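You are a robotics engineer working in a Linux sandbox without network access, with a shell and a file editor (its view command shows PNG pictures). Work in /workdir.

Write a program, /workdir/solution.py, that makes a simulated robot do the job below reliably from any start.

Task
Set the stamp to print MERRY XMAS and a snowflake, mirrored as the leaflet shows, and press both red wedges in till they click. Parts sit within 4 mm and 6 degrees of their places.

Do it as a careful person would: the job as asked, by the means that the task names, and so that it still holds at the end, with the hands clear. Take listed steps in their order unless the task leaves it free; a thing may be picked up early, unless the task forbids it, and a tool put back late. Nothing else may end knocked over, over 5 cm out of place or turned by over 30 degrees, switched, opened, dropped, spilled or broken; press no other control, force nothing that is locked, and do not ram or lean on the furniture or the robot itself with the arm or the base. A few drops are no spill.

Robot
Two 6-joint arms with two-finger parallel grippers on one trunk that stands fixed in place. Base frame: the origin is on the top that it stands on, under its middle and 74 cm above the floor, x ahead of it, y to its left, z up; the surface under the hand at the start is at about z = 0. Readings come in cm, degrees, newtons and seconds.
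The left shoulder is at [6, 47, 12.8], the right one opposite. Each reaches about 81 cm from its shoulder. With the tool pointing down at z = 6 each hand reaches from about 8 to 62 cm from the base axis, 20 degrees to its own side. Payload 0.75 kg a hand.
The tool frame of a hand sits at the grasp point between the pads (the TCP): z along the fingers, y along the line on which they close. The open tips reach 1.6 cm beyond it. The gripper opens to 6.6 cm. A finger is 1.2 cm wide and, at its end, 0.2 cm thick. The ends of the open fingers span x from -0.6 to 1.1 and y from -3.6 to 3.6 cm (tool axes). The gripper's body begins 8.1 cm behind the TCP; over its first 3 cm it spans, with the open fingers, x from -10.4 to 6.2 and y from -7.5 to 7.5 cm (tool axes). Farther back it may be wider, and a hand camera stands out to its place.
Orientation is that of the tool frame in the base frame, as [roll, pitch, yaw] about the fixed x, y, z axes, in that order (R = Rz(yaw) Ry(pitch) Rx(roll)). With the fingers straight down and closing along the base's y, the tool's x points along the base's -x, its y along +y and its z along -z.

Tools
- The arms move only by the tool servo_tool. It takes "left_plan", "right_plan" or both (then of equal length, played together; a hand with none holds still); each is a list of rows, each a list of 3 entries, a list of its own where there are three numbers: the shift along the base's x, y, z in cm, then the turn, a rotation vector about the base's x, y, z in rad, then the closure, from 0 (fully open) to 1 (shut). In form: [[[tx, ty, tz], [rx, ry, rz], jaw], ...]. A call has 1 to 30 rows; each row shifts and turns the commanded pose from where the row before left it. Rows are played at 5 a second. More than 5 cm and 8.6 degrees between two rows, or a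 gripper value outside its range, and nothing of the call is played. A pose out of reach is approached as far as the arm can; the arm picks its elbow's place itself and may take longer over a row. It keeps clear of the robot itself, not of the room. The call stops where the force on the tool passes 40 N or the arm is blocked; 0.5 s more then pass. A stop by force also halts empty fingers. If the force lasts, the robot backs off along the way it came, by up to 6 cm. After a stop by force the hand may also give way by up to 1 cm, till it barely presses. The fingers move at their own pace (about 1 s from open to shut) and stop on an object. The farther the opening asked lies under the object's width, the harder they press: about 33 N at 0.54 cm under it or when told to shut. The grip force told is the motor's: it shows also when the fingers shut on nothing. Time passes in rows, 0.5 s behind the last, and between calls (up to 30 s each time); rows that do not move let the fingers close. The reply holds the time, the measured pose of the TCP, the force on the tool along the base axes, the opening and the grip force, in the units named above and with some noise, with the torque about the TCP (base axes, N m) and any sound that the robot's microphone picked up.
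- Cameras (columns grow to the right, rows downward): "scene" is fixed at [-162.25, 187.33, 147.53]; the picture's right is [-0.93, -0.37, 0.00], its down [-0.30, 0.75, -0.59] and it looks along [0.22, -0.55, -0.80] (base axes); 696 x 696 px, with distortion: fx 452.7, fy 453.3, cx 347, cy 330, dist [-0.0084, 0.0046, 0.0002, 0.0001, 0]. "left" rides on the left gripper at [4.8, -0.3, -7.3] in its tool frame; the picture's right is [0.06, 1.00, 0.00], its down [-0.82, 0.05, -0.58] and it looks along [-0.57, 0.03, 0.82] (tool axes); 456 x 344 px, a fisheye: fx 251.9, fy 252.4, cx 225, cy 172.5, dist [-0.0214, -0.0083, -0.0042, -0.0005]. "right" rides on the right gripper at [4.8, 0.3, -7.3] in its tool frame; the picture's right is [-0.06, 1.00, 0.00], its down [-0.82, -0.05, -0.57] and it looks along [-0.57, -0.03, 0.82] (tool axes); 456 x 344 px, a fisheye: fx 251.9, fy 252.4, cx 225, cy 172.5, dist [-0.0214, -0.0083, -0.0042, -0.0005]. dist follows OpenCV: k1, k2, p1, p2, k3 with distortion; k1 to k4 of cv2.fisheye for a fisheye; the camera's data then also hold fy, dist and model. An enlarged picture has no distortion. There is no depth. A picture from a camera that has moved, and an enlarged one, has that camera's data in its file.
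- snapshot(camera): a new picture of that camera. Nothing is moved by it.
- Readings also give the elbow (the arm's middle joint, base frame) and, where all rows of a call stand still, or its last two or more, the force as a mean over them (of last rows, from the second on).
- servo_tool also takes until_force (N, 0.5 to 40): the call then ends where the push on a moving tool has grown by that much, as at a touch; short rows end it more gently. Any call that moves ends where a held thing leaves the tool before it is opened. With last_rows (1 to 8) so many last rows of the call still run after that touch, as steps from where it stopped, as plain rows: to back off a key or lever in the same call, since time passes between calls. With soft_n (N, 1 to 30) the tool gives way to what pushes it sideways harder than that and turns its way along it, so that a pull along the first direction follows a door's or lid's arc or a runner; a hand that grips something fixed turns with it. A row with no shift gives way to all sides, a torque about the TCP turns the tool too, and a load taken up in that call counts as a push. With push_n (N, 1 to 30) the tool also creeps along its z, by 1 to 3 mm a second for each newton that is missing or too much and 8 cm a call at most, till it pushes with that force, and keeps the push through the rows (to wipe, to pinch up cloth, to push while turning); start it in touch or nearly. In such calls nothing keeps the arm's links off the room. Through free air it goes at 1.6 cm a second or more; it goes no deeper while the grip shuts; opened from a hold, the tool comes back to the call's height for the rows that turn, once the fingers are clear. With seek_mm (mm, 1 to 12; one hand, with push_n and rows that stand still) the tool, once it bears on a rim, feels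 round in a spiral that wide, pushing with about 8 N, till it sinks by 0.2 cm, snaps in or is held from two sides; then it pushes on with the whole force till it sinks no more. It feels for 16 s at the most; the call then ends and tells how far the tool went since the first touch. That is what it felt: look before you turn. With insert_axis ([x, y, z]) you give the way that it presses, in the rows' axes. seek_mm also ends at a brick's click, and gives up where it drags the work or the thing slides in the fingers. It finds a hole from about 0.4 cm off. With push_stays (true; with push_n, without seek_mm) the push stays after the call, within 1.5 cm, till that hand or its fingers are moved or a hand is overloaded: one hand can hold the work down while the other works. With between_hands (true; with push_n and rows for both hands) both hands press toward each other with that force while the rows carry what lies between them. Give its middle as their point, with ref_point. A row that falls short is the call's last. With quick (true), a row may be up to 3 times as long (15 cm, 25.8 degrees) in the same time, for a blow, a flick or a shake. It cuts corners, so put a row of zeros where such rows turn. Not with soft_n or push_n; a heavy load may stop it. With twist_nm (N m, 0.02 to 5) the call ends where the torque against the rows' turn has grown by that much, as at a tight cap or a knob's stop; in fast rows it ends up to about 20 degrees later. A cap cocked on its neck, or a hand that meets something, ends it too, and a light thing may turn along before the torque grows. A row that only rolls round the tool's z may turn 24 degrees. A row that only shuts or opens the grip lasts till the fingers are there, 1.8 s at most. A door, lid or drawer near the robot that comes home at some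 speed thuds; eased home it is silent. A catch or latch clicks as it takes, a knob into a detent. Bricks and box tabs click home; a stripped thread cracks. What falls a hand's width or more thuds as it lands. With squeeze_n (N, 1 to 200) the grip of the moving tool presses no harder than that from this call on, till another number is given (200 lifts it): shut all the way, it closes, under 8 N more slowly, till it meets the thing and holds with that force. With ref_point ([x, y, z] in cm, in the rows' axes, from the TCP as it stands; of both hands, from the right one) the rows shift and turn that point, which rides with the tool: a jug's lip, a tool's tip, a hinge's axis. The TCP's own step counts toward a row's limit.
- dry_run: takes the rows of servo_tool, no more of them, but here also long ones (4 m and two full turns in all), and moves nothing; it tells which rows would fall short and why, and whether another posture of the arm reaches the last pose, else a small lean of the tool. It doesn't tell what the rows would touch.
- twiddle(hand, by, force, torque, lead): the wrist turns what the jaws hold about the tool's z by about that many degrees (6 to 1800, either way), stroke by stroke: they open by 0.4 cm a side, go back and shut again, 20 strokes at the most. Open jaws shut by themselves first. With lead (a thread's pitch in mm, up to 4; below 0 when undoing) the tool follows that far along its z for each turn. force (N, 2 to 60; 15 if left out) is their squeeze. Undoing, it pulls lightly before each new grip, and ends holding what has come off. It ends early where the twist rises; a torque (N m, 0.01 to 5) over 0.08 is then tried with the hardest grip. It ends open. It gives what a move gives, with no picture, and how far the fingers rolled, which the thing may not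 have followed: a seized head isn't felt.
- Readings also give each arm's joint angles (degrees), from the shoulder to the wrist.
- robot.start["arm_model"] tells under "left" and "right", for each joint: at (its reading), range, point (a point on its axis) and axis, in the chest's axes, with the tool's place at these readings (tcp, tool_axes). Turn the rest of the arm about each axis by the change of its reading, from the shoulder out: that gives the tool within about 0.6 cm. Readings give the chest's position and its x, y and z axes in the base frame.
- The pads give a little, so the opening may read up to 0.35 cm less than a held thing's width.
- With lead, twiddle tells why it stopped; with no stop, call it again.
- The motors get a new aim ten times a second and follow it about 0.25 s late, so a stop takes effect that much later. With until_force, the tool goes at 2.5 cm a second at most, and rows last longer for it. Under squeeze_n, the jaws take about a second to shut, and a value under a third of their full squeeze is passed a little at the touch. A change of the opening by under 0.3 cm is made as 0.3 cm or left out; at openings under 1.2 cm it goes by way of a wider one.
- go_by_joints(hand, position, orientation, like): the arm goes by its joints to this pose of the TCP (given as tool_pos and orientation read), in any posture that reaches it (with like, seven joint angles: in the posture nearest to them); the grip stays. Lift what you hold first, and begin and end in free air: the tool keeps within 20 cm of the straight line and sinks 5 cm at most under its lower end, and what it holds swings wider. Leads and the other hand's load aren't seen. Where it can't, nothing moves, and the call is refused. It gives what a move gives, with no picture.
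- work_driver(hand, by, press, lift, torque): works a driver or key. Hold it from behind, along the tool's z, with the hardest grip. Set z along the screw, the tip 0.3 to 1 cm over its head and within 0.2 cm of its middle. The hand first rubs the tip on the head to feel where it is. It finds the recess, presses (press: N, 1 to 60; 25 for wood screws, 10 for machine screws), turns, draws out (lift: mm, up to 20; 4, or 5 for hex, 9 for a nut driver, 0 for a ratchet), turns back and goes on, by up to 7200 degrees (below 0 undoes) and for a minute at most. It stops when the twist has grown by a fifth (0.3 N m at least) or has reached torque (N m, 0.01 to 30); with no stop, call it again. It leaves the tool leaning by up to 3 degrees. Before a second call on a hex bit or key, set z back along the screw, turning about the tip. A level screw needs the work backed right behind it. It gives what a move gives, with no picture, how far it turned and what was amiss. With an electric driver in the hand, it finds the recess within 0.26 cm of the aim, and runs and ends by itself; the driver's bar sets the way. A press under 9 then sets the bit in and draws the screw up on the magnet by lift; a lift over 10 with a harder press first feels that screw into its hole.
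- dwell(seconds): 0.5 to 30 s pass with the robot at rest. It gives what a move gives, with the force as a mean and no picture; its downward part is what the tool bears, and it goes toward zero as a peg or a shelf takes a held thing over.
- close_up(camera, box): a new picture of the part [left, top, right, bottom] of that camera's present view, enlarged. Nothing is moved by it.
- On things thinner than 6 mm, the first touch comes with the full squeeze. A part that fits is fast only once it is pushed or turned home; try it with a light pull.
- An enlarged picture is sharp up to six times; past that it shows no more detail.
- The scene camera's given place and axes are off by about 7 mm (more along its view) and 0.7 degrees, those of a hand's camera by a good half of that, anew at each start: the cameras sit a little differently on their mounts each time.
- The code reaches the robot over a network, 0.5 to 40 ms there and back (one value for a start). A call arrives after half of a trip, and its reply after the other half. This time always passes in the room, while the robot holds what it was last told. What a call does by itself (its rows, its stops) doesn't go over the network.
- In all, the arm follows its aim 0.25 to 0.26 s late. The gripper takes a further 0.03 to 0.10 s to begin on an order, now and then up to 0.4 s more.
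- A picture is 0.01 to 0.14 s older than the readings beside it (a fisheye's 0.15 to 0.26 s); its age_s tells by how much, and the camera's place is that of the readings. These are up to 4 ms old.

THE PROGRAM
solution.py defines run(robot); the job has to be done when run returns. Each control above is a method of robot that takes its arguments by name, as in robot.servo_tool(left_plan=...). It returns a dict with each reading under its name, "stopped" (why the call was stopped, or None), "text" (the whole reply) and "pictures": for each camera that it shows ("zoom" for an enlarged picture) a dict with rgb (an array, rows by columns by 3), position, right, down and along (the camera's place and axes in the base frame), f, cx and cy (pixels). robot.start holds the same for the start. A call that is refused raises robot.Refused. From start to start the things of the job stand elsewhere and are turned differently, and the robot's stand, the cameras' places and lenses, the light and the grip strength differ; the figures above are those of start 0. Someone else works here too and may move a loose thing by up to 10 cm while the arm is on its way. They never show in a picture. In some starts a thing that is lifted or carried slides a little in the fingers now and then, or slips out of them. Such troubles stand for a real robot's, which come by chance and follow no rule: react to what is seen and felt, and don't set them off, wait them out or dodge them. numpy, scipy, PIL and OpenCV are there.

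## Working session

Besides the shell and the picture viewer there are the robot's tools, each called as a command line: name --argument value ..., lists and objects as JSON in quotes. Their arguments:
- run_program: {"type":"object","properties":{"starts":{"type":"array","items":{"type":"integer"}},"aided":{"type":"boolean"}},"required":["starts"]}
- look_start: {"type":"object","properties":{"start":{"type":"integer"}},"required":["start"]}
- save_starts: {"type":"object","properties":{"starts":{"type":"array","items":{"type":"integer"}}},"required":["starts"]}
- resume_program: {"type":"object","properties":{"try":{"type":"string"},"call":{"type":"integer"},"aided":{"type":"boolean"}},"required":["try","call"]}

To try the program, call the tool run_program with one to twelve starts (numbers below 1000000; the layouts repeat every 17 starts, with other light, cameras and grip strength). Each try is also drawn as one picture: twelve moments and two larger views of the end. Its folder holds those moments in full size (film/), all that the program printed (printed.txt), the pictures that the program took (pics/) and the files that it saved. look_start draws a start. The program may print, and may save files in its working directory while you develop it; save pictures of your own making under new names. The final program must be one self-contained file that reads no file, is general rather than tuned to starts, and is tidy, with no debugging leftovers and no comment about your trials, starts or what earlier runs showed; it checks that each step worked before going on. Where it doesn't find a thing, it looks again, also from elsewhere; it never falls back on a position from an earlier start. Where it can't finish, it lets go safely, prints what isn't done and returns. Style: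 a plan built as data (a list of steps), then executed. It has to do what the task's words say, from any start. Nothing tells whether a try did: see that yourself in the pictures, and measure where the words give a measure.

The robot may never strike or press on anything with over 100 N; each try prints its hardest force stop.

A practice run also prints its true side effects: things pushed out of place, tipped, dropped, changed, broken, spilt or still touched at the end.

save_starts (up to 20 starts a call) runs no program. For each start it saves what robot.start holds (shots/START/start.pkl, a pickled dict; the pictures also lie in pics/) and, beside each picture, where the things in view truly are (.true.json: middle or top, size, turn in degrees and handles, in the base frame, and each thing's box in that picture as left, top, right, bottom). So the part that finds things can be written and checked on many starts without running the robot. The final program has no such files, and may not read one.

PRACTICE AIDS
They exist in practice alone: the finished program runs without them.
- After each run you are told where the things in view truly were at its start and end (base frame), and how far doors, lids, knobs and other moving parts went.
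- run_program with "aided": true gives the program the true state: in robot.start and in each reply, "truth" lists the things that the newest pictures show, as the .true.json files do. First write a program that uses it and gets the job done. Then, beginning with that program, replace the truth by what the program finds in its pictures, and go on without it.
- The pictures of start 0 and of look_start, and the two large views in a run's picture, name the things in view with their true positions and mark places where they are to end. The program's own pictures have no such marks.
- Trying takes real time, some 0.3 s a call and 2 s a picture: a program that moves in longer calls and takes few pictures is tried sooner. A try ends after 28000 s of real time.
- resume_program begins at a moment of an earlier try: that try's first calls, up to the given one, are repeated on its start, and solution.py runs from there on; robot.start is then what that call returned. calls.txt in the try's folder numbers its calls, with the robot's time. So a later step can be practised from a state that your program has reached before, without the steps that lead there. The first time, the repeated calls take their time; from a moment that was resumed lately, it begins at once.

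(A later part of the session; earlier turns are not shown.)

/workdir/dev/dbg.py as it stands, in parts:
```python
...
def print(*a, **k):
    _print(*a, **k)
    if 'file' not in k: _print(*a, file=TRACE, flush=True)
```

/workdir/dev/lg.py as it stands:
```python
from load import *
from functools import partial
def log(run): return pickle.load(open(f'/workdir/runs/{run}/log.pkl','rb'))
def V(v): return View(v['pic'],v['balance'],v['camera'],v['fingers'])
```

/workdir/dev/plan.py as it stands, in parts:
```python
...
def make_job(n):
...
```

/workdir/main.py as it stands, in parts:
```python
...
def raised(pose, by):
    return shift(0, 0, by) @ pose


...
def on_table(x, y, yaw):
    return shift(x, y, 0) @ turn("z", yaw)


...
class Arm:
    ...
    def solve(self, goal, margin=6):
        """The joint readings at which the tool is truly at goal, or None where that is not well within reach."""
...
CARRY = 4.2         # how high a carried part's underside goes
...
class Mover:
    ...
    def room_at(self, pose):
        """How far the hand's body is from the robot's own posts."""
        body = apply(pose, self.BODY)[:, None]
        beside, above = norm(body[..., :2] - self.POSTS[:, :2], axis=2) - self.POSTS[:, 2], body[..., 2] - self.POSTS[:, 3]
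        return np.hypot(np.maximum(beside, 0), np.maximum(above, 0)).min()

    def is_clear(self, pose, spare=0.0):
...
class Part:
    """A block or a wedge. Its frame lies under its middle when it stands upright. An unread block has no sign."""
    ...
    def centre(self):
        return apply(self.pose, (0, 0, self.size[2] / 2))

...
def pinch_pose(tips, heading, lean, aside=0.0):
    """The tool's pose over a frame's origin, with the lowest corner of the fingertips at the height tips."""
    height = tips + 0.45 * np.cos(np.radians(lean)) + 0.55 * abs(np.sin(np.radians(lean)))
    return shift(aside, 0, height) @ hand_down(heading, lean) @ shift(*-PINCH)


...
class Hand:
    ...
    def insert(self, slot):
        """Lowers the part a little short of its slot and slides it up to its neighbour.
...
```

```bash
cd /workdir; cat src/20_view.py src/30_models.py src/35_find.py
```

```text
# ---------------------------------------------------------------- pictures

class Lens:
    """The optics that took a picture."""

    def __init__(self, picture):
        self.f = picture["f"]
        self.scale = np.array([self.f, picture.get("fy", self.f)])
        self.centre = np.array([picture["cx"], picture["cy"]])
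        self.size = np.array(picture["rgb"].shape[1::-1])
        self.dist = picture["dist"] if picture.get("model") == "fisheye" else None

    def project(self, points):
        """Pixels of points given in the camera's frame."""
        if self.dist is None:
            flat = points[..., :2] / np.maximum(points[..., 2:], 1e-3)
        else:
            radius = norm(points[..., :2], axis=-1, keepdims=True) + 1e-9
            angle = np.minimum(np.arctan2(radius, points[..., 2:]), 1.35)
            flat = points[..., :2] / radius * angle * (1 + sum(k * angle ** (2 * i + 2) for i, k in enumerate(self.dist)))
        return flat * self.scale + self.centre


class View:
    """One picture of the hand camera, its colours balanced on the table. Places are given in the base frame."""

    def __init__(self, picture, balance, camera, fingers):
        self.lens, self.camera, self.fingers = Lens(picture), camera, fingers
        self.eye, self.to_camera = camera[:3, 3], inv(camera)
        self.rgb = cv2.GaussianBlur(picture["rgb"].astype(np.float32), (0, 0), 0.7) * np.float32(balance)

    def project(self, points):
        return self.lens.project(apply(self.to_camera, points))

    def per_cm(self, points):
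        return self.lens.f / np.median(norm(points - self.eye, axis=-1))

    def shows(self, points, solids=(), margin=5):
        """Which points are in the picture, and hidden neither by the fingers nor by these convex solids."""
        pixels = self.project(points)
        shown = np.all((pixels > margin) & (pixels < self.lens.size - 1 - margin), -1)
        for corners in (*self.fingers, *solids):
            planes = ConvexHull(corners).equations
            rate = (points - self.eye) @ planes[:, :3].T + 1e-12
            share = -(planes[:, :3] @ self.eye + planes[:, 3]) / rate
            shown &= np.where(rate < 0, share, 0).max(-1) >= np.where(rate > 0, share, 1).min(-1)
        return shown

    def sample(self, pixels):
        maps = np.float32(pixels).reshape(len(pixels), -1, 2)
        return cv2.remap(self.rgb, maps, None, cv2.INTER_LINEAR).reshape(pixels.shape[:-1] + (3,))

    def plan_view(self, frame, half, per_cm):
        """The picture redrawn on the x-y plane of a frame, rows along y, and the place of each of its pixels."""
        ticks = np.arange(-round(half * per_cm), round(half * per_cm) + 1) / per_cm
        x, y = np.meshgrid(ticks, ticks)
        points = apply(frame, np.stack([x, y, 0 * x], -1))
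        return self.sample(self.project(points)), points


def table_balance(picture):
    """Colour gains that make the table a neutral mid grey."""
    rgb = picture["rgb"][5:110, 60:-60].reshape(-1, 3).astype(float)
    return 110 / np.median(rgb, 0)


def is_red(rgb):
    return (rgb[..., 0] > 1.75 * rgb[..., 1] + 6) & (rgb[..., 1] < 1.35 * rgb[..., 2] + 8)


def is_wood(rgb):
    """The colours of a block: its wooden body and its salmon pad."""
    return (rgb[..., 0] > 1.38 * rgb[..., 2] + 4) & ~is_red(rgb)


def is_grey(rgb):
    return (rgb[..., 1] > 42) & (abs(rgb[..., 0] - rgb[..., 2]) < 0.2 * rgb[..., 1] + 3)


# An edge is sought in one mix of the colours, which falls on leaving the known side of the edge.
# Edges of the holder's grey top may rise or fall; there the first one from the inside counts.
GREY, RED, PAD, WOOD = range(4)
EDGE_MIX = np.array([[0.3, 0.4, 0.3], [1, -0.5, -0.5], [1, 0, 0], [1, 0, -1]])
EDGE_STRENGTH = np.array([2.0, 2.0, 3.5, 1.5])


def edge_table(points, tangents, outward, kind):
    """Edge samples as rows: point, tangent, direction out of the known side, kind."""
    points = np.asarray(points, float)
    rest = [np.broadcast_to(a, points.shape) for a in (tangents, outward)]
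    return np.c_[points, rest[0], rest[1], np.full(len(points), kind)]


def moved_edges(pose, edges):
    return np.c_[apply(pose, edges[:, :3]), edges[:, 3:6] @ pose[:3, :3].T, edges[:, 6:9] @ pose[:3, :3].T, edges[:, 9]]


def find_edges(view, pose, edges, reach):
    """Where the picture shows each edge sample: pixel, normal, and whether it was found."""
    points = apply(pose, edges[:, :3])
    pixels, per_cm = view.project(points), view.per_cm(points)
    tangent = unit(view.project(apply(pose, edges[:, :3] + 0.01 * edges[:, 3:6])) - pixels)
    normal = tangent[:, ::-1] * [-1, 1]
    outward = view.project(apply(pose, edges[:, :3] + 0.01 * edges[:, 6:9])) - pixels
    normal *= np.sign((normal * outward).sum(1))[:, None]
    span = max(2.0, round(reach * per_cm))
    across = np.arange(-span - 3, span + 3.1, 0.5)
    along = np.linspace(-1, 1, 5) * np.clip(0.04 * per_cm, 1, 3)
    profile = view.sample(pixels[:, None, None] + normal[:, None, None] * across[:, None, None]
                          + tangent[:, None, None] * along[:, None]).mean(2)
    kind = edges[:, 9].astype(int)
    fall = -gaussian_filter1d((profile * EDGE_MIX[kind][:, None]).sum(2), 1.5, axis=1, order=1, mode="nearest") * 2
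    fall[kind == GREY] = abs(fall[kind == GREY])
    inner = fall[:, 5:-5]
    peaks = (inner >= fall[:, 4:-6]) & (inner > fall[:, 6:-4]) & (inner > EDGE_STRENGTH[kind][:, None])
    strength = np.where(peaks, inner, 0)
    first = (strength > 0.3 * strength.max(1, keepdims=True)).argmax(1)
    best = np.where(kind == GREY, first, strength.argmax(1)) + 5
    rows = np.arange(len(edges))
    before, peak, after = (fall[rows, best + i] for i in (-1, 0, 1))
    offset = across[best] + 0.25 * (before - after) / np.minimum(before - 2 * peak + after, -1e-6)
    inside, outside = profile[rows, best - 5], profile[rows, best + 5]
    warmth_falls = outside[:, 0] - outside[:, 2] < 0.6 * (inside[:, 0] - inside[:, 2])
    colour_fits = np.choose(kind, [is_grey(inside) & ~is_wood(outside), is_red(inside),
                                   inside[:, 0] > np.maximum(1.25 * inside[:, 2], 1.5 * outside[:, 0]),
                                   is_wood(inside) & warmth_falls])
    return pixels + normal * offset[:, None], normal, peaks.any(1) & colour_fits


Fit = namedtuple("Fit", "pose spread support found")
NUDGE = 1e-4
NUDGES = [small_move(NUDGE * step) for step in np.eye(6)]


def fit_pose(view, guess, edges_from, slack, reaches, solids=()):
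    """Fits a model's pose to the edges in a picture.

    edges_from(eye) gives the model's edges as seen from a point of its frame; slack holds the standard deviations
    (cm, rad) of the guess in its own axes. The result tells the pose, its standard deviations, and the share and
    the number of the edge samples in sight that were found.
    """
    pose, failed = guess, Fit(guess, np.array(slack), 0.0, 0)
    prior = np.diag(1 / np.asarray(slack, float) ** 2)
    for reach in reaches:
        edges = edges_from(apply(inv(pose), view.eye))
        edges = edges[view.shows(apply(pose, edges[:, :3]), solids)]
        if len(edges) < 8:
            return failed
        found, normal, good = find_edges(view, pose, edges, reach)
        points, found, normal = edges[good, :3], found[good], normal[good]
        if len(points) < 8:
            return failed
        per_cm = view.per_cm(apply(pose, points))
        scale = max(reach / 4, 0.5 / per_cm)

        def misses(trial):
            return ((view.project(apply(trial, points)) - found) * normal).sum(1) / per_cm

        for _ in range(3):
            miss = misses(pose)
            slope = np.stack([(misses(pose @ nudge) - miss) / NUDGE for nudge in NUDGES], 1)
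            weight = 1 / (1 + (miss / scale) ** 2) ** 2 / (0.02 ** 2 + (1 / per_cm) ** 2)
            information = slope.T @ (slope * weight[:, None]) + prior
            pose = pose @ small_move(-np.linalg.solve(information, slope.T @ (weight * miss)
                                                      + prior @ move_of(inv(guess) @ pose)))
    close = (abs(misses(pose)) < 0.02 + 0.8 / per_cm).sum()
    return Fit(pose, np.sqrt(np.diag(inv(information))), close / len(edges), close)


def best_fit(fits):
    return max(fits, key=lambda fit: fit.support * fit.found)


def first_good(fits, support):
    """The first fit with that support, or else the best."""
    poor = []
    for fit in fits:
        if fit.support >= support:
            return fit
        poor.append(fit)
    return best_fit(poor)


# ---------------------------------------------------------------- shapes of the parts

def rectangle_edges(x0, x1, y0, y1, z, kind, known_inside=True, spacing=0.3):
    corners = np.array([[x0, y0, z], [x1, y0, z], [x1, y1, z], [x0, y1, z]], float)
    sides = []
    for start, end in zip(corners, np.roll(corners, -1, 0)):
        length, tangent = norm(end - start), unit(end - start)
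        inset = min(0.45, 0.3 * length) if length > 3 else 0.15
        at = np.linspace(inset, length - inset, max(int(length / spacing), 9 if length > 1 else 2))
        outward = np.cross(tangent, [0, 0, 1]) * (1 if known_inside else -1)
        sides.append(edge_table(start + at[:, None] * tangent, tangent, outward, kind))
    return np.vstack(sides)


def box_outline(half, radius, centre, eye, kind, grazing=0.0):
    """The outline of a box with rounded edges as seen from eye, without the faces seen at less than grazing (rad)."""
    core, eye = np.array(half) - radius, eye - centre
    beyond = core + grazing * norm(eye)
    sides = []
    for axis, sign_a, sign_b in itertools.product(range(3), (1, -1), (1, -1)):
        a, b = (axis + 1) % 3, (axis + 2) % 3
        if (sign_a * eye[a] > beyond[a]) != (sign_b * eye[b] > beyond[b]):
            points = np.zeros((12, 3))
            points[:, axis] = np.linspace(-0.85, 0.85, 12) * core[axis]
            points[:, a], points[:, b] = sign_a * core[a], sign_b * core[b]
            outward = unit(np.cross(np.eye(3)[axis], points[0] - eye))
            outward *= np.sign(outward @ points[0])
            sides.append(edge_table(points + radius * outward + centre, np.eye(3)[axis], outward, kind))
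    return np.vstack(sides)


def box_corners(pose, size, margin=0.0):
    """The corners of a box whose frame lies under its middle."""
    signs = np.array(list(itertools.product((-1, 1), repeat=3)))
    return apply(pose, signs * (np.array(size) / 2 + margin) + [0, 0, size[2] / 2])


def snowflake_lines():
    lines = []
    for angle in np.radians(90 + 60 * np.arange(6)):
        def heading(by):
            return np.array([np.cos(angle + by), np.sin(angle + by)])
        lines.append([(0, 0), 0.635 * heading(0)])
        for root, length in ((0.253, 0.19), (0.43, 0.138)):
            fork = root * heading(0)
            lines.append([fork + length * heading(0.8), fork, fork + length * heading(-0.8)])
    return lines


class Glyph:
    """The raised, mirrored sign on a block, drawn in round-ended strokes."""

    def __init__(self, lines, half_width=0.124, reversible=False):
        self.strokes = np.array([pair for line in lines for pair in zip(line, line[1:])], float)
        self.half_width, self.reversible = half_width, reversible
        points, normals = [], []
        for start, end in self.strokes:
            tangent = unit(end - start)
            side = tangent[::-1] * [-1, 1]
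            rim = [(start + at * tangent, sign * side)
                   for at in np.arange(0.04, norm(end - start), 0.09) for sign in (1, -1)]
            rim += [(tip, sign * tangent * np.cos(a) + side * np.sin(a))
                    for tip, sign in ((start, -1), (end, 1)) for a in (-0.8, 0, 0.8)]
            points += [point + half_width * normal for point, normal in rim]
            normals += [normal for _, normal in rim]
        points, normals = np.array(points), np.array(normals)
        free = self.distance(points + 0.09 * normals) > 0.08
        self.rim, self.normals = points[free], normals[free]

    def distance(self, points):
        start, run = self.strokes[:, 0], self.strokes[:, 1] - self.strokes[:, 0]
        share = np.clip(((points[:, None] - start) * run).sum(2) / (run * run).sum(1), 0, 1)
        return norm(points[:, None] - start - share[..., None] * run, axis=2).min(1) - self.half_width

    def edges(self, eye):
        """The sign's outline against the pad: the foot of the walls that face the eye, the top of the others."""
        facing = ((eye[:2] - self.rim) * self.normals).sum(1) > 0
        points = np.c_[self.rim, np.where(facing, PAD_TOP, BLOCK_SIZE[2])]
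        normals = np.c_[self.normals, np.zeros(len(points))]
        beside = points + 0.06 * normals
        sight = (eye - beside) / (eye - beside)[:, 2:]
        backdrop = beside - sight * (beside[:, 2:] - PAD_TOP)
        clear = np.all(abs(backdrop[:, :2]) < PAD_HALF, 1)
        for height in np.linspace(0, BLOCK_SIZE[2] - PAD_TOP, 3):
            clear &= self.distance((backdrop + height * sight)[:, :2]) > 0.03
        return edge_table(points, np.cross(normals, [0, 0, 1]), -normals, PAD)[clear]


GLYPHS = {
    "M": Glyph([[(-0.5, -0.69), (-0.5, 0.69), (0, -0.2), (0.5, 0.69), (0.5, -0.69)]]),
    "E": Glyph([[(-0.395, 0.69), (0.395, 0.69), (0.395, -0.69), (-0.395, -0.69)], [(0.395, 0), (-0.245, 0)]]),
    "R": Glyph([[(0.395, -0.69), (0.395, 0.69), (-0.18, 0.69), (-0.395, 0.48), (-0.395, 0.185), (-0.18, -0.025),
                 (0.395, -0.025)], [(-0.05, -0.025), (-0.435, -0.69)]]),
    "Y": Glyph([[(-0.495, 0.69), (0, 0), (0.495, 0.69)], [(0, 0), (0, -0.69)]]),
    "X": Glyph([[(-0.445, -0.69), (0.445, 0.69)], [(-0.445, 0.69), (0.445, -0.69)]], reversible=True),
    "A": Glyph([[(-0.5, -0.69), (0, 0.69), (0.5, -0.69)], [(-0.345, -0.255), (0.345, -0.255)]]),
    "S": Glyph([[(-0.385, 0.5), (-0.19, 0.69), (0.19, 0.69), (0.385, 0.5), (0.385, 0.275), (0.27, 0.125), (-0.27, -0.125),
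                 (-0.385, -0.275), (-0.385, -0.5), (-0.19, -0.69), (0.19, -0.69), (0.385, -0.5)]], reversible=True),
    "*": Glyph(snowflake_lines(), half_width=0.045, reversible=True),
}


def turns_alike(sign):
    """The turns of a block at which its sign looks the same though its body does not."""
    return (0, 60, 120) if sign == "*" else (0,)


def block_edges(sign, eye):
    """A block's edges in its own frame: origin under its middle, the sign upright along y."""
    half = np.array([*BLOCK_SIZE[:2], BODY_TOP]) / 2
    body = box_outline(half, 0.06, np.array([0, 0, half[2]]), eye, WOOD)
    pad = rectangle_edges(-PAD_HALF[0], PAD_HALF[0], -PAD_HALF[1], PAD_HALF[1], PAD_TOP, WOOD)
    sight = eye - pad[:, :3]
    overhangs = -(sight * pad[:, 6:9]).sum(1) > 0.4 * sight[:, 2]
    return np.vstack([GLYPHS[sign].edges(eye), body[body[:, 2] < BODY_TOP - 0.15], pad[overhangs]])


def plain_box_edges(size, kind, eye, grazing=0.0):
    half = np.array(size) / 2
    return box_outline(half, 0.13 if kind == RED else 0.06, np.array([0, 0, half[2]]), eye, kind, grazing)


HOLDER_EDGES = np.vstack(
    [rectangle_edges(-5.907, 5.907, -4.305, 4.305, HOLDER_TOP, GREY, spacing=0.45),
     rectangle_edges(-5.657, -5.257, -3.3, 3.3, HOLDER_TOP, RED)]
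    + [rectangle_edges(-4.93, 4.93, y - 1.185, y + 1.185, HOLDER_TOP, GREY, known_inside=False) for y in ROW_Y])
PAD_EDGES = np.vstack([edge_table([(-3.456, y + d, FLOOR) for d in np.linspace(-0.7, 0.7, 8)], (0, 1, 0), (1, 0, 0), RED)
                       for y in ROW_Y])


def holder_edges(eye):
    """The holder's edges in its own frame: origin under its middle, the red bar towards -x."""
    points = PAD_EDGES[:, :3]
    at_top = points + (eye - points) * (HOLDER_TOP - FLOOR) / (eye[2] - FLOOR)
    in_sight = (at_top[:, 0] > -4.6) & (abs(abs(at_top[:, 1]) - ROW_Y[0]) < 0.95)
    return np.vstack([HOLDER_EDGES, PAD_EDGES[in_sight]])


# ---------------------------------------------------------------- finding things in a picture

PLAN_SCALE = 12                                        # pixels per cm of a picture redrawn from above
LOOSE = (2, 2, 2, 0.1, 0.1, 0.1)                       # slack of a fit: nothing known
LEVEL = (0.4, 0.4, 0.15, 0.01, 0.01, 0.15)             # slack of a fit: resting on the table
FINE, COARSE = (0.12, 0.07, 0.05), (0.4, 0.25, 0.12, 0.06)


def peaks_of(scores, places, least, spacing):
    """Indices of the best scores, no two of them nearer than spacing."""
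    left, peaks = np.flatnonzero(scores > least), []
    while len(left):
        peaks.append(left[scores[left].argmax()])
        left = left[norm(places[left] - places[peaks[-1]], axis=1) > spacing]
    return peaks


def find_holder(view, centre, half, slack, contents=()):
    """Looks for the red bar and fits the holder, with these solids in it, beside it. Gives the best fit, or None."""
    image, places = view.plan_view(shift(*centre[:2], HOLDER_TOP), half, PLAN_SCALE)
    red = is_red(image).astype(np.float32)
    x, y = np.mgrid[-45:46, -45:46][::-1] / PLAN_SCALE
    yaws, scores = np.arange(0, 360, 4), []
    for yaw in np.radians(yaws):
        across, along = x * np.cos(yaw) + y * np.sin(yaw), abs(y * np.cos(yaw) - x * np.sin(yaw))
        bar = (abs(across) < 0.17) & (along < 3.2)
        beside = ((across < -0.35) & (across > -0.7) | (abs(across) < 0.3) & (along > 3.45)) & (along < 3.75)
        scores.append(cv2.filter2D(red, -1, np.float32(bar / bar.sum() - beside / beside.sum())).ravel())
    scores, places, fits = np.array(scores), places.reshape(-1, 3), []
    for peak in peaks_of(scores.max(0), places, 0.4, 4)[:2]:
        for yaw in yaws[scores[:, peak].argmax()] + np.array([0, 180]):
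            guess = on_table(*places[peak, :2], yaw)
            sight = unit(apply(inv(guess), view.eye))
            for by, nearer in itertools.product((-3, 0, 3), (-slack[2] / 2, 0, slack[2] / 2)):
                pose = guess @ shift(*(nearer * sight)) @ turn("z", by) @ shift(5.457, 0, 0)
                fits.append(fit_pose(view, pose, holder_edges, slack, COARSE, [apply(pose, solid) for solid in contents]))
    fits = [fit for fit in fits if fit.support > 0.6 and fit.found > 70 and tilt_of(fit.pose) < 15]
    return best_fit(fits) if fits else None


class SignReader:
    """Finds the faces of blocks by correlating the picture with each sign at each turn."""

    RADIUS, YAWS = 14, np.arange(0, 360, 7.5)

    def __init__(self):
        y, x = np.mgrid[-self.RADIUS:self.RADIUS + 1, -self.RADIUS:self.RADIUS + 1].reshape(2, -1) / PLAN_SCALE
        grids = [np.c_[x * np.cos(a) + y * np.sin(a), y * np.cos(a) - x * np.sin(a)] for a in np.radians(self.YAWS)]
        self.masks = np.float32([np.all(abs(grid) < np.array(PAD_HALF) - 0.03, 1) for grid in grids])
        patterns = np.float32([[np.tanh((glyph.distance(grid) - 0.02) / 0.07) for grid in grids]
                               for glyph in GLYPHS.values()]) * self.masks
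        patterns -= self.masks * (patterns.sum(2) / self.masks.sum(1))[..., None]
        self.patterns = unit(patterns)

    def find(self, view, frame, half, least=0.6):
        """(score, sign, pose) of each block whose face lies near the middle of the frame's x-y plane."""
        image, places = view.plan_view(frame, half + self.RADIUS / PLAN_SCALE, PLAN_SCALE)
        inner = np.s_[self.RADIUS:-self.RADIUS, self.RADIUS:-self.RADIUS]
        share = cv2.blur(is_wood(image).astype(np.float32), (19, 19))[inner]
        rows, columns = np.nonzero((share > 0.25) & (share < 0.93))
        if not len(rows):
            return []
        windows = sliding_window_view(image[..., 0] - 0.5 * image[..., 2], (2 * self.RADIUS + 1,) * 2)
        patches, places = windows[rows, columns].reshape(len(rows), -1), places[inner][rows, columns]
        variance = patches ** 2 @ self.masks.T - (patches @ self.masks.T) ** 2 / self.masks.sum(1)
        scores = np.stack([patches @ patterns.T / np.sqrt(np.maximum(variance, 0) + 25 * self.masks.sum(1))
                           for patterns in self.patterns], 1)
        blocks = []
        for peak in peaks_of(scores.max((1, 2)), places, least, 1.35):
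            sign, yaw = np.unravel_index(scores[peak].argmax(), scores[peak].shape)
            pose = pose_of(frame[:3, :3], places[peak]) @ turn("z", self.YAWS[yaw]) @ shift(0, 0, -FACE_HEIGHT)
            blocks.append((scores[peak].max(), list(GLYPHS)[sign], pose))
        return blocks


def find_leaflet(view):
    """A frame on the line where the leaflet stands on the table, x pointing away from the robot, or None."""
    image, places = view.plan_view(shift(55, -25, 0), 24, 4)
    paper = (image[..., 0] > 135) & (image[..., 0] > image[..., 2] + 5) & ~is_wood(image) & ~is_red(image)
    paper &= view.shows(places)
    rows = np.flatnonzero(paper.any(1))
    front = places[rows, paper[rows].argmax(1)]
    if len(front) < 30:
        return None
    lines = [on_table(x, y, yaw) for x, y, _ in front[::3] for yaw in range(-30, 31)]
    votes = [(abs(apply(inv(line), front)[:, 0]) < 0.35).sum() for line in lines]
    return lines[np.argmax(votes)] if max(votes) >= 30 else None


def level_slack(pose):
    """LEVEL in the axes of a thing that lies on any of its sides."""
    return np.sqrt(np.reshape(LEVEL, (2, 3)) ** 2 @ pose[:3, :3] ** 2).ravel()


def turned_about_middle(size, rotation):
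    return shift(0, 0, size[2] / 2) @ rotation @ shift(0, 0, -size[2] / 2)


def outline_of(points):
    hull = cv2.convexHull(np.float32(points[:, :2]))
    moments = cv2.moments(hull)
    return hull, moments["m00"], np.array([moments["m10"], moments["m01"]]) / (moments["m00"] + 1e-9)


def find_boxes(view, centre, half, size, kind):
    """Fits of the plain boxes of this size and colour that lie on the table, on whichever side."""
    image, places = view.plan_view(shift(*centre[:2], 1), half + 2, PLAN_SCALE)
    coloured = np.uint8(is_red(image) if kind == RED else is_wood(image))
    count, labels = cv2.connectedComponents(cv2.morphologyEx(coloured, cv2.MORPH_OPEN, np.ones((3, 3))))
    fits = []
    for label in range(1, count):
        outline, area, middle = outline_of(places[labels == label])
        if not 2 < area < 12 or abs(middle - centre[:2]).max() > half:
            continue
        if not view.shows(np.c_[outline[:, 0], np.ones(len(outline))], margin=8).all():
            continue
        trials = []
        for rest in (np.eye(4), turn("y", 90), turn("x", 90)):
            height = abs(rest[2, :3]) @ size
            guesses = []
            for yaw in range(0, 180, 6):
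                pose = on_table(*middle, yaw) @ shift(0, 0, height / 2) @ rest @ shift(0, 0, -size[2] / 2)
                corners = box_corners(pose, size, -0.06)
                model, model_area, model_middle = outline_of(
                    view.eye + (corners - view.eye) * (1 - view.eye[2]) / (corners[:, 2:] - view.eye[2]))
                shared = cv2.intersectConvexConvex(outline, np.float32(model + middle - model_middle))[0]
                guesses.append((shared / (area + model_area - shared), shift(*(middle - model_middle), 0) @ pose))
            overlap, guess = max(guesses, key=lambda guess: guess[0])
            if overlap > 0.75:
                trials.append(fit_pose(view, guess, partial(plain_box_edges, size, kind), level_slack(guess), (0.2, *FINE)))
        trials = [fit for fit in trials if fit.support > 0.6 and fit.found > 30]
        fits += [max(trials, key=lambda fit: fit.support)] if trials else []
    return fits


def rib_contrast(view, pose):
    """How strongly the three ribs show on the top of a wedge at this pose; None where that face is not in sight."""
    x, y = np.meshgrid(np.linspace(-0.45, 0.45, 19), np.linspace(-0.74, 0.74, 75))
    points = apply(pose, np.stack([x, y, 0 * x + WEDGE_SIZE[2] + 0.035], -1))
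    if unit(view.eye - points[37, 9]) @ pose[:3, 2] < -0.12 or not view.shows(points).all():
        return None
    thirds = view.sample(view.project(points)).mean(1).reshape(3, 25, 3)
    thirds = detrend(thirds, axis=1) / thirds[..., 0].mean()
    alike = min(np.mean(a * b) for a, b in itertools.combinations(thirds, 2))
    return np.sqrt(max(alike, 0))
```

```bash
cd /workdir; cat dev/build.sh dev/ed.py dev/dbg.py dev/plan.py dev/e30.py dev/ck.py dev/show.py; ls runs | tail -30
```

```text
#!/bin/bash
# build.sh [exp.py] : dev build;  build.sh final : clean build
cd /workdir
cat src/*.py > main.py
if [ "$1" = final ]; then grep -v '# DEBUG$' main.py > solution.py
elif [ -n "$1" ]; then (cat main.py; echo; echo "job_run = dev_run = run"; cat dev/dbg.py $1) > solution.py
else (cat main.py; echo; echo "dev_run = run"; cat dev/dbg.py) > solution.py; fi
python3 -m py_compile solution.py && wc -l main.py
def sub(path, old, new):
    path='/workdir/src/'+path
    s=open(path).read()
    assert s.count(old)==1, (path, old, s.count(old))
    open(path,'w').write(s.replace(old,new))
def between(path, start, end, new):
    """replace from start (incl.) up to end (excl.); end None = to the file's end"""
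    path='/workdir/src/'+path
    s=open(path).read()
    assert s.count(start)==1, (path, start, s.count(start))
    i=s.index(start); j=len(s) if end is None else s.index(end,i+1)
    open(path,'w').write(s[:i]+new+s[j:])


# ======== dev harness
import pickle, time
np.set_printoptions(precision=2, suppress=True, linewidth=200)
LOG = dict(views=[], drives=[], calls=[])
TRUTH = {'n': 0}
class Proxy:
    def __init__(s, robot):
        s.r = robot; s.start = robot.start; s.Refused = robot.Refused; s.n = 0; s.note(robot.start)
    def note(s, rep):
        if rep.get('truth'): TRUTH['now'] = rep['truth']; TRUTH.setdefault('first', rep['truth'])
        if 'time_s' in rep: TRUTH['t'] = rep['time_s']
    def __getattr__(s, name):
        def call(**k):
            rep = getattr(s.r, name)(**k); s.n += 1; TRUTH['n'] = s.n; s.note(rep)
            LOG['calls'].append((s.n, name, k, {a: b for a, b in rep.items() if a != 'pictures'}))
            return rep
        return call
JOB = []
_job_init = Job.__init__
def job_init(s, robot): _job_init(s, robot); JOB.append(s)
Job.__init__ = job_init
def state_now():
    if not JOB: return None
    j = JOB[-1]; P = lambda p: p and (p.sign, p.pose, p.known_top)
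    return dict(held=P(j.hand.part), grip=j.hand.grip, holder=j.scout.holder, placed=[P(p) for p in j.scout.placed], loose=[P(p) for p in j.scout.loose], offsets=j.arm.offsets, mount=j.arm.mount, leaflet=j.mover.leaflet)
_view_of = Arm.view_of
def view_of(s, pic):
    v = _view_of(s, pic)
    import traceback
    who = [f.name for f in traceback.extract_stack()[-6:-2]]
    LOG['views'].append(dict(n=TRUTH.get('n'), pic=pic, balance=s.balance, camera=v.camera, fingers=v.fingers, pose=s.pose, joints=s.joints, width=s.width, truth=TRUTH.get('now'), who=who, state=state_now()))
    return v
Arm.view_of = view_of
_drive = Arm.drive
def drive(s, goal, *a, **k):
    q0, play, target = s.joints, s.play, s.aim_for(goal); r = _drive(s, goal, *a, **k)
    LOG['drives'].append((TRUTH.get('n'), q0, target, s.joints, play, gap_between(s.forward(s.joints), s.forward(target)), k, r))
    return r
Arm.drive = drive
def truth_of(name): return [t for t in TRUTH['now'] if name in t['name']]
def run(robot):
    try: dev_run(Proxy(robot))
    finally:
        print('time', TRUTH.get('t'), 'calls', TRUTH.get('n'), 'pics', len(LOG['views']), 'cpu', round(time.process_time()))
        pickle.dump(LOG, open('log.pkl', 'wb'))
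TRACE = open('trace.txt', 'w')
def trace(*a): print(TRUTH.get('n'), *a, file=TRACE, flush=True)
_print = print
def print(*a, **k):
    _print(*a, **k)
    if 'file' not in k: _print(*a, file=TRACE, flush=True)
from lg import *
class R:
    Refused=Exception
def truth_layout(n):
    out={}
    for cam in ('scene','right','left'):
        for t in json.load(open(f'/workdir/shots/{n}/pics/000_{cam}.true.json')).get('things',[]) if isinstance(json.load(open(f'/workdir/shots/{n}/pics/000_{cam}.true.json')),dict) else json.load(open(f'/workdir/shots/{n}/pics/000_{cam}.true.json')):
            c=t.get('centre') or t.get('middle'); out[(t['name'],round(c[0]),round(c[1]))]=t
    return list(out.values())
def make_job(n):
    r=R(); r.start=pickle.load(open(f'/workdir/shots/{n}/start.pkl','rb'))
    j=Job(r); j.mover.margin=0.6; j.mover.leaflet=on_table(52,-25,0)
    for t in truth_layout(n):
        c=t['centre']
        if 'holder' in t['name']: j.scout.holder=on_table(c[0],c[1],t['yaw'])
        elif 'wedge' in t['name']: j.scout.loose.append(Part(WEDGE, shift(*c)@turn('z',t['yaw'])@turn('y',90)@shift(0,0,-1)))
        elif 'block' in t['name']: j.scout.loose.append(Part('*' if 'snow' in t['name'] else t['name'].split()[1].upper(), on_table(c[0],c[1],t['yaw'])))
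    return j

def dev_run(robot):
    job = Job(robot); arm, mover = job.arm, job.mover
    job.make_room()
    mover.go(shift(27, -30, 22) @ hand_down(0))
    rng = np.random.default_rng(int(abs(robot.start['right_tool_pos'][0] * 1000 + robot.start['left_tool_pos'][2] * 77)))
    out = []
    while len(out) < 450:
        if rng.random() < 0.7:
            r, b = rng.uniform(8, 28), np.radians(rng.uniform(-50, 110)); xy = np.array([6, -47]) + r * np.array([np.cos(b), np.sin(b)])
        else:
            r, b = rng.uniform(6, 22), np.radians(rng.uniform(-110, 20)); xy = r * np.array([np.cos(b), np.sin(b)])
        z = rng.uniform(2, 8) if rng.random() < 0.75 else rng.uniform(8, 22)
        lean = rng.choice([0, -8, 8, -16, 16, -24, 24, 36, -44])
        goal = shift(*xy, z) @ hand_down(rng.uniform(0, 360), lean)
        q = arm.solve(goal, 2)
        if q is None: continue
        body = apply(goal, mover.BODY)
        if any(np.any((norm(body[:, :2] - (x, y), axis=1) < radius - 2) & (body[:, 2] < height - 2)) for x, y, radius, height in mover.POSTS): continue
        hub = next((h for h in sorted((h for h in [arm.solve(shift(27, -30, 22) @ hand_down(a)) for a in range(0, 360, 30)] if h is not None), key=lambda h: abs(h[5] - q[5]))))
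        poses = [arm.forward(arm.joints)]
        for s, e in ((arm.joints, hub), (hub, q)):
            poses += arm.line(s, e, 6.0)[:0:-4][::-1]
        rows = arm.rows(poses)[:30]
        try: t = robot.dry_run(right_plan=rows)['text']
        except robot.Refused as e: t = 'refused ' + str(e)
        out.append((goal, q, len(rows), t))
    pickle.dump(out, open('dry.pkl', 'wb'))
"""ck.py RUN : judge each try of a run from its log (aided) and list troubles"""
import sys,glob,re; sys.path.insert(0,'/workdir/dev')
from lg import *
for d in sorted(glob.glob(f'/workdir/runs/{sys.argv[1]}_start*'),key=lambda d:int(d.split('start')[1])):
    t=open(d+'/trace.txt').read(); n=int(d.split('start')[1])
    print(n,n%17,'OK ' if 'set and locked' in t else 'BAD', re.findall(r'time \S+ calls \d+',t), 'caught',t.count('caught'),'slid',t.count('slid?'),'moves',t.count('move to'),'presses',t.count(' press '),'troubles',t.count('While'))
import sys; sys.path.insert(0,'/workdir/dev')
from lg import *
def show(run, a, b):
    L=log(run); print('==',run)
    for n,name,k,rep in L['calls']:
        if a<=n<=b:
            t=rep.get('text','')
            if name=='dry_run': print(n,name,t[:220])
            elif name=='servo_tool': print(n,len(k.get('right_plan',[])),rep['right_tool_pos'],rep['right_orientation'],rep['right_joint angles'],'w',rep['right_grip_width'],rep['stopped'],rep.get('right_mean force'),rep.get('heard') or '')
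            else: print(n,name)
if __name__=='__main__': show(sys.argv[1],int(sys.argv[2]),int(sys.argv[3]))
020_start7
020_start8
020_start9
021_start10
021_start11
021_start12
021_start13
021_start14
021_start16
021_start17
021_start2
021_start32
022_start10
022_start11
022_start12
022_start13
022_start14
022_start2
023_start10
023_start14
023_start19
023_start2
023_start27
023_start31
023_start35
023_start37
023_start39
023_start41
023_start43
023_start46
```

```bash
cd /workdir; python3 dev/ck.py 023; grep -n -B6 -A3 "While" runs/023_start43/trace.txt | head -120; grep -n -B8 -A3 "While" runs/023_start10/trace.txt | head -80
```

```text
2 2 OK  ['time 799.3 calls 684'] caught 0 slid 0 moves 3 presses 9 troubles 0
10 10 OK  ['time 869.5 calls 845'] caught 1 slid 0 moves 4 presses 7 troubles 2
14 14 OK  ['time 806.0 calls 764'] caught 1 slid 0 moves 5 presses 10 troubles 0
19 2 OK  ['time 1086.5 calls 875'] caught 0 slid 0 moves 3 presses 51 troubles 4
27 10 OK  ['time 805.9 calls 772'] caught 2 slid 0 moves 3 presses 9 troubles 1
31 14 OK  ['time 790.9 calls 726'] caught 0 slid 0 moves 5 presses 6 troubles 0
35 1 OK  ['time 806.1 calls 723'] caught 0 slid 3 moves 4 presses 11 troubles 0
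37 3 OK  ['time 924.7 calls 792'] caught 0 slid 0 moves 4 presses 7 troubles 1
39 5 OK  ['time 924.0 calls 809'] caught 2 slid 4 moves 5 presses 10 troubles 2
41 7 OK  ['time 758.7 calls 727'] caught 0 slid 2 moves 2 presses 9 troubles 1
43 9 OK  ['time 841.3 calls 797'] caught 0 slid 1 moves 3 presses 10 troubles 4
46 12 OK  ['time 827.5 calls 718'] caught 2 slid 2 moves 4 presses 8 troubles 0
428-561    press [-1.35, -1.32, 20.41] [ 0.01 -0.   -0.02] 0
429-562    press [-1.55, -2.36, 22.6] [-0.01  0.01 -0.12] 1
430-569      h 0.95 183 [0.01 0.01 0.02] [0.03 0.11 0.05]
431-569   seated wedge 0.98 47 [-0.05 -0.01 -0.01] [-0.1  0.  -0.1]
432-573   ribs [0.08 0.   0.   0.  ] [0.87 0.5  0.  ]
433-573 wedge wedge [ 18.4  -46.86   0.7 ] 90
434:While setting the wedge in row 2: there is no way to take the part.
435-   at call 588
436-601 survey w
437-604   ribs [0.03 0.   0.   0.  ] [ 0.87  0.5  -0.  ]
438-604 wedge wedge [ 18.45 -46.87   0.66] 90
439:While setting the wedge in row 2: there is no way to take the part.
440-   at call 619
441-632 survey w
442-635   ribs [0.04 0.   0.   0.01] [ 0.87  0.5  -0.  ]
443-635 wedge wedge [ 18.42 -46.89   0.68] 90
444:While setting the wedge in row 2: there is no way to take the part.
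445-   at call 650
446-663 survey w
447-666   ribs [0.04 0.   0.   0.  ] [0.87 0.5  0.  ]
448-666 wedge wedge [ 18.42 -46.85   0.72] 90
449:While setting the wedge in row 2: there is no way to take the part.
450-   at call 681
451-691 survey w
452-694   ribs [0.03 0.   0.   0.  ] [ 0.87  0.5  -0.  ]
227-309         at [ 1.98 -2.22  0.99] [-0.  -0.1  0.1] F [1.25, 0.43, 1.77]
228-311   firm 0.86 62 0.005
229-311      h 0.76 75 [0.01 0.01 0.03] [0.01 0.01 0.01]
230-311         at [ 2.39 -2.21  0.7 ] [ 0.1 -0.1  0.3] F [2.11, 2.66, -0.47]
231-316      h 0.76 148 [0.01 0.01 0.02] [0.02 0.01 0.01]
232-316   seated M 0.9 83 [ 0.01 -0.01  0.02] [-0.9 -0.3 -0. ]
233-316 A A [ 21.2  -30.22   1.25] 0
234-320   loc 0.0 0 [0. 0. 0.]
235:While setting A in row 2: a part is not where it was.
236-   at call 320
237-358 survey *ASww
238-358 A A [ 21.55 -24.42   1.25] 0
--
310-435   firm 0.91 93 0.005
311-435      h 0.86 150 [0.01 0.01 0.01] [-0.01 -0.01  0.01]
312-435         at [-0.81 -2.23  0.64] [ 0.1 -0.1  0.2] F [2.61, 3.01, 0.93]
313-440      h 0.79 215 [0.01 0.01 0.02] [ 0.    0.03 -0.02]
314-440   seated S 0.92 98 [ 0.   -0.05  0.04] [-0.5  0.2  0.4]
315-440 * * [ 16.56 -35.87   1.25] 0
316-451   loc 1.0 89 [-0.04  0.01  0.03]
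317-457   loc 1.0 94 [-0.   -0.02  0.03]
318:While setting * in row 2: the arm fell short.
319-   at call 462
320-501 survey *ww
321-501 * * [ 16.6  -35.74   1.25] 0
```

```bash
cd /workdir; python3 dev/show.py 023_start10 440 464; python3 dev/show.py 023_start43 573 590 | cut -c1-330; sed -n 452,480p runs/023_start43/trace.txt
```

```text
== 023_start10
440 close_up
441 dry_run right hand would fall short: row 4 (row 4: the arm would meet the robot's body; short by 0.8 cm and 0.0 degrees; no clear posture reaches the last pose from here; it does with the tool turned by [-15.0, -1.0, 0.0] degree
442 dry_run right hand would fall short: row 6 (row 6: the arm would meet the robot's body; short by 0.7 cm and 0.0 degrees; no clear posture reaches the last pose from here; it does with the tool turned by [-15.0, -1.0, 0.0] degree
443 dry_run right hand would fall short: row 6 (row 6: the arm would meet the robot's body; short by 0.6 cm and 0.0 degrees; no clear posture reaches the last pose from here; it does with the tool turned by [-15.0, -1.0, 0.0] degree
444 dry_run right hand would fall short: row 8 (row 8: the arm would meet the robot's body; short by 0.6 cm and 0.0 degrees; no clear posture reaches the last pose from here; it does with the tool turned by [-15.0, -1.0, 0.0] degree
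445 dry_run right hand would fall short: row 8 (row 8: the arm would meet the robot's body; short by 0.7 cm and 0.0 degrees; no clear posture reaches the last pose from here; it does with the tool turned by [-15.0, -1.0, 0.0] degree
446 dry_run every row is in reach
447 dry_run every row is in reach
448 19 [17.07, -35.78, 7.6] [179.4, -1.5, -176.3] [43.5, -31.4, 0.0, 149.0, 1.7, 63.1, 39.0] w 2.78 None [1.33, 2.61, 0.15] 
449 5 [16.97, -35.97, 7.19] [-179.8, -0.7, -176.9] [44.7, -31.5, 0.0, 150.0, 0.4, 62.2, 41.4] w 2.78 None [2.58, 1.09, 0.54] 
450 3 [16.92, -35.99, 7.16] [-179.7, -0.7, -177.0] [45.0, -31.5, 0.0, 150.1, 0.3, 62.2, 41.8] w 3.08 None [2.74, 1.28, 0.76] 
451 close_up
452 6 [16.85, -36.11, 4.97] [-179.6, -0.6, -175.2] [45.0, -28.4, 0.0, 153.1, 0.1, 56.1, 40.1] w 3.08 None None 
453 5 [16.87, -36.1, 4.92] [-179.6, -0.7, -175.2] [45.0, -28.1, 0.0, 153.1, 0.1, 55.9, 40.1] w 3.08 None None 
454 5 [16.86, -36.1, 4.91] [-179.5, -0.7, -175.2] [45.0, -28.1, 0.0, 153.1, 0.1, 55.8, 40.0] w 3.08 None None 
455 5 [16.85, -36.12, 4.9] [-179.5, -0.7, -175.2] [45.0, -28.1, 0.0, 153.2, 0.1, 55.8, 40.0] w 3.08 None [0.37, -0.01, 1.39] 
456 5 [16.84, -36.12, 4.89] [-179.5, -0.7, -175.2] [45.0, -28.1, 0.0, 153.2, 0.1, 55.8, 40.0] w 3.08 None None 
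457 close_up
458 5 [16.83, -36.13, 4.88] [-179.5, -0.7, -175.2] [45.0, -28.1, 0.0, 153.2, 0.1, 55.8, 40.0] w 3.08 None None 
459 5 [16.82, -36.14, 4.87] [-179.5, -0.7, -175.2] [45.0, -28.1, 0.0, 153.2, 0.1, 55.8, 40.0] w 3.08 None None 
460 5 [16.8, -36.16, 4.82] [-179.5, -0.8, -175.2] [45.0, -28.1, 0.0, 153.3, 0.1, 55.8, 40.0] w 3.08 None None 
461 5 [16.79, -36.17, 4.81] [-179.5, -0.8, -175.2] [45.0, -28.1, 0.0, 153.3, 0.1, 55.8, 40.0] w 3.08 None None 
462 5 [16.79, -36.17, 4.81] [-179.5, -0.8, -175.2] [45.0, -28.1, 0.0, 153.3, 0.1, 55.8, 40.0] w 3.08 None None 
463 3 [16.82, -36.17, 4.8] [-179.4, -0.6, -175.0] [45.1, -28.1, 0.0, 153.3, 0.0, 55.7, 40.0] w 4.16 None [1.05, 0.05, 0.97] 
464 6 [16.79, -36.11, 8.84] [-179.5, -0.7, -175.0] [45.1, -33.9, 0.0, 147.9, 0.1, 66.8, 40.0] w 4.16 None [-0.28, -0.47, -2.3] 
== 023_start43
573 close_up
574 dry_run right hand would fall short: row 2 (row 2: the arm would meet the robot's body; short by 4.8 cm and 1.0 degrees; no clear posture reaches the last pose from here; it does with the tool turned by [-9.0, 12.0, 0.0] degrees
575 dry_run right hand would fall short: row 6 (row 6: the arm would meet the robot's body; short by 4.3 cm and 1.0 degrees; no clear posture reaches the last pose from here; it does with the tool turned by [-9.0, 12.0, 0.0] degrees
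576 dry_run right hand would fall short: row 6 (row 6: the arm would meet the robot's body; short by 3.9 cm and 1.0 degrees; no clear posture reaches the last pose from here; it does with the tool turned by [-9.0, 12.0, 0.0] degrees
577 dry_run right hand would fall short: row 4, 5 (row 4: the arm would meet the robot's body; short by 0.4 cm and 1.0 degrees; another posture of the arm reaches the last pose)
578 dry_run right hand would fall short: row 5 (row 5: the arm would meet the robot's body; short by 4.2 cm and 1.0 degrees; another posture of the arm reaches the last pose)
579 dry_run right hand would fall short: row 4, 5, 6, 7 (row 4: the arm would meet the robot's body; short by 0.4 cm and 29.0 degrees; no clear posture reaches the last pose from here; it does with the tool turned by [8.0, 7.0, -11.
580 dry_run right hand would fall short: row 10, 11 (row 10: the arm would meet the robot's body; short by 0.6 cm and 2.0 degrees; no clear posture reaches the last pose from here; it does with the tool turned by [8.0, 7.0, -11.0] d
581 dry_run right hand would fall short: row 10, 11 (row 10: the arm would meet the robot's body; short by 0.9 cm and 3.0 degrees; no clear posture reaches the last pose from here; it does with the tool turned by [8.0, 7.0, -11.0] d
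582 dry_run right hand would fall short: row 8, 9 (row 8: the arm would meet the robot's body; short by 0.7 cm and 2.0 degrees; no clear posture reaches the last pose from here; it does with the tool turned by [8.0, 7.0, -11.0] degr
583 dry_run right hand would fall short: row 8, 9 (row 8: the arm would meet the robot's body; short by 0.9 cm and 3.0 degrees; no clear posture reaches the last pose from here; it does with the tool turned by [8.0, 7.0, -11.0] degr
584 dry_run right hand would fall short: row 1, 2 (row 1: the arm would meet the robot's body; short by 0.9 cm and 2.0 degrees; no clear posture reaches the last pose from here; it does with the tool turned by [2.0, 28.0, -9.0] degr
585 dry_run right hand would fall short: row 5, 6 (row 5: the arm would meet the robot's body; short by 1.8 cm and 3.0 degrees; no clear posture reaches the last pose from here; it does with the tool turned by [2.0, 28.0, -9.0] degr
586 dry_run right hand would fall short: row 4, 5 (row 4: the arm would meet the robot's body; short by 1.3 cm and 2.0 degrees; no clear posture reaches the last pose from here; it does with the tool turned by [2.0, 28.0, -9.0] degr
587 dry_run right hand would fall short: row 4, 5 (row 4: the arm would meet the robot's body; short by 1.6 cm and 3.0 degrees; no clear posture reaches the last pose from here; it does with the tool turned by [2.0, 28.0, -9.0] degr
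588 dry_run right hand would fall short: row 3, 4 (row 3: the arm would meet the robot's body; short by 1.5 cm and 2.0 degrees; no clear posture reaches the last pose from here; it does with the tool turned by [2.0, 28.0, -9.0] degr
589 3 [21.57, -47.62, 7.91] [-177.2, -21.2, -143.0] [12.2, -18.1, 0.0, 141.9, -11.7, 74.9, -20.5] w 6.58 None [2.58, 0.63, -0.26] 
590 dry_run every row is in reach
694   ribs [0.03 0.   0.   0.  ] [ 0.87  0.5  -0.  ]
694 wedge wedge [ 18.44 -46.85   0.7 ] 90
697   move to [ 32.85 -46.09   0.09] 10
701   loc 1.0 48 [ 0.02 -0.03 -0.05]
704   loc 1.0 48 [-0.01  0.03  0.04]
709   loc 1.0 48 [ 0.01 -0.03 -0.  ]
710   grip 1.87 32.2 [ 0.08  0.04 -0.04]
712   firm 1.0 28 0.036
712   held 1.0 28 ch [-0.02  0.   -0.03] [ 0.  -0.1 -0. ]
715   firm 0.96 27 0.009
715   held 0.96 27 ch [-0.01 -0.    0.  ] [ 0.  0. -0.]
718   firm 0.96 27 0.007
718   held 0.96 27 ch [-0.   -0.    0.01] [ 0.  0. -0.]
720    touch [0.19, -0.52, 1.9] -0.19
721    touch [0.11, -0.86, 1.71] -0.28
722    touch [0.26, -0.7, 1.8] -0.46
723    touch [-4.6, -1.36, 10.17] -0.52
732   ribs [0.03 0.   0.   0.  ] [-0. -0.  1.]
732 wedge wedge [ 32.81 -45.84   1.05] 0
736   loc 1.0 72 [ 0.01 -0.02  0.04]
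739   loc 1.0 72 [ 0.01 -0.01  0.  ]
745   loc 1.0 72 [ 0.02  0.02 -0.04]
746   grip 1.87 33.4 [0.15 0.16 0.05]
748   firm 1.0 29 0.054
748   held 1.0 29 ch [-0.05 -0.   -0.01] [ 0. -0. -0.]
751   firm 0.77 23 0.011
751   held 0.77 23 ch [-0.01  0.01 -0.  ] [ 0.  0. -0.]
752   firm 0.67 20 0.003
752      h 0.83 154 [0.01 0.01 0.02] [-0.    0.    0.02]
```

```bash
cd /workdir; cat dev/lg.py; python3 dev/show.py 023_start43 694 700 | cut -c1-330; cat > /tmp/a.py <<'E'
import sys; sys.path.insert(0,'/workdir/dev')
from plan import *
L=log('023_start43')
for nn in (573,604,694):
    v=[v for v in L['views'] if v['n']==nn][0]; s=v['state']
    j=make_job(9); j.arm.offsets=s['offsets']; j.arm.mount=s['mount']; j.scout.holder=s['holder']; j.mover.leaflet=s['leaflet']
    p=s['loose'][0]; part=Part(p[0],p[1]); j.scout.loose=[part]; j.scout.placed=[]
    top=np.array([0.87,0.5,0]); 
    frame=on_table(*part.centre[:2], 30)
    print(nn, part.centre, np.degrees(s['offsets']))
    for heading, lean in ((0, 36), (0,44),(0,28),(180, -44),(180,-36)):
        tool=frame@pinch_pose(0.25,heading,lean,aside=0.15)
        print(heading,lean,'room',j.mover.room_at(tool).round(2),j.mover.room_at(raised(tool,CARRY)).round(2),'clear',j.mover.is_clear(tool,0.6),j.mover.is_clear(raised(tool,CARRY),0.6),'solve',[None if q is None else np.degrees(q).round() for q in (j.arm.solve(tool,6),j.arm.solve(raised(tool,CARRY),6),j.arm.solve(raised(tool,CARRY),1))])
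print(np.degrees(j.arm.limits))
E
python3 /tmp/a.py
```

```text
from load import *
from functools import partial
def log(run): return pickle.load(open(f'/workdir/runs/{run}/log.pkl','rb'))
def V(v): return View(v['pic'],v['balance'],v['camera'],v['fingers'])
== 023_start43
694 close_up
695 dry_run right hand would fall short: row 2 (row 2: the arm would meet the robot's body; short by 3.7 cm and 1.0 degrees; another posture of the arm reaches the last pose)
696 dry_run every row is in reach
697 dry_run every row is in reach
698 dry_run every row is in reach
699 7 [20.34, -47.83, 5.79] [179.4, -37.4, -142.2] [15.0, -3.8, 0.0, 139.5, -13.3, 80.0, -16.1] w 6.58 None [-2.23, -1.15, 0.05] 
700 3 [20.39, -47.86, 5.79] [-180.0, -37.5, -142.6] [15.2, -3.8, 0.0, 139.5, -13.5, 80.0, -15.6] w 3.08 None [-1.36, -0.72, -0.12] 
573 [ 18.4  -46.83   0.68] [ 0.   -0.04 -0.18  5.06  0.37  5.37]
0 36 room 3.91 3.91 clear True True solve [array([ 16.,   3., 143., -14.,  70., -14.]), array([ 16.,  -5., 140., -14.,  80., -16.]), array([ 16.,  -5., 140., -14.,  80., -16.])]
0 44 room 5.26 5.26 clear False True solve [array([ 17.,  10., 139., -14.,  75., -13.]), array([ 17.,   2., 137., -14.,  84., -14.]), array([ 17.,   2., 137., -14.,  84., -14.])]
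0 28 room 2.57 2.57 clear True True solve [array([ 14.,  -4., 147., -13.,  65., -16.]), array([ 14., -12., 144., -13.,  76., -18.]), array([ 14., -12., 144., -13.,  76., -18.])]
180 -44 room 2.84 4.68 clear True True solve [array([ 17.,   8., 140., -15.,  76., 167.]), array([ 17.,  -0., 138., -14.,  85., 166.]), array([ 17.,  -0., 138., -14.,  85., 166.])]
180 -36 room 0.93 3.16 clear False True solve [array([ 15.,   1., 144., -14.,  70., 166.]), array([ 15.,  -7., 141., -14.,  81., 164.]), array([ 15.,  -7., 141., -14.,  81., 164.])]
604 [ 18.39 -46.8    0.66] [ 0.   -0.04 -0.18  5.06  0.37  5.37]
0 36 room 3.9 3.9 clear True True solve [array([ 16.,   3., 143., -14.,  70., -14.]), array([ 16.,  -5., 140., -14.,  80., -16.]), array([ 16.,  -5., 140., -14.,  80., -16.])]
0 44 room 5.26 5.26 clear False True solve [array([ 17.,  10., 139., -14.,  75., -12.]), array([ 17.,   2., 137., -14.,  84., -14.]), array([ 17.,   2., 137., -14.,  84., -14.])]
0 28 room 2.56 2.56 clear True True solve [array([ 14.,  -4., 147., -13.,  65., -16.]), array([ 14., -12., 144., -13.,  76., -18.]), array([ 14., -12., 144., -13.,  76., -18.])]
180 -44 room 2.84 4.67 clear True True solve [array([ 17.,   8., 140., -15.,  76., 167.]), array([ 17.,  -0., 138., -14.,  85., 166.]), array([ 17.,  -0., 138., -14.,  85., 166.])]
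180 -36 room 0.92 3.15 clear False True solve [array([ 15.,   1., 144., -14.,  70., 166.]), array([ 15.,  -7., 141., -14.,  81., 164.]), array([ 15.,  -7., 141., -14.,  81., 164.])]
694 [ 18.32 -46.87   0.66] [ 0.   -0.04 -0.18  5.06  0.37  5.37]
0 36 room 3.82 3.82 clear True True solve [array([ 16.,   3., 143., -14.,  70., -14.]), array([ 16.,  -5., 140., -14.,  80., -16.]), array([ 16.,  -5., 140., -14.,  80., -16.])]
0 44 room 5.18 5.18 clear False True solve [array([ 17.,  10., 139., -14.,  75., -13.]), array([ 17.,   2., 137., -14.,  84., -14.]), array([ 17.,   2., 137., -14.,  84., -14.])]
0 28 room 2.48 2.48 clear True True solve [array([ 14.,  -4., 147., -13.,  64., -16.]), array([ 14., -12., 144., -13.,  76., -18.]), array([ 14., -12., 144., -13.,  76., -18.])]
180 -44 room 2.76 4.59 clear True True solve [array([ 17.,   8., 140., -15.,  75., 167.]), array([ 17.,  -0., 138., -14.,  85., 166.]), array([ 17.,  -0., 138., -14.,  85., 166.])]
180 -36 room 0.84 3.08 clear False True solve [array([ 15.,   1., 144., -14.,  70., 166.]), array([ 15.,  -7., 141., -14.,  81., 164.]), array([ 15.,  -7., 141., -14.,  81., 164.])]
[[-175.  175.]
 [-104.   70.]
 [   2.  178.]
 [-175.  175.]
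 [-105.  126.]
 [-175.  175.]]
```

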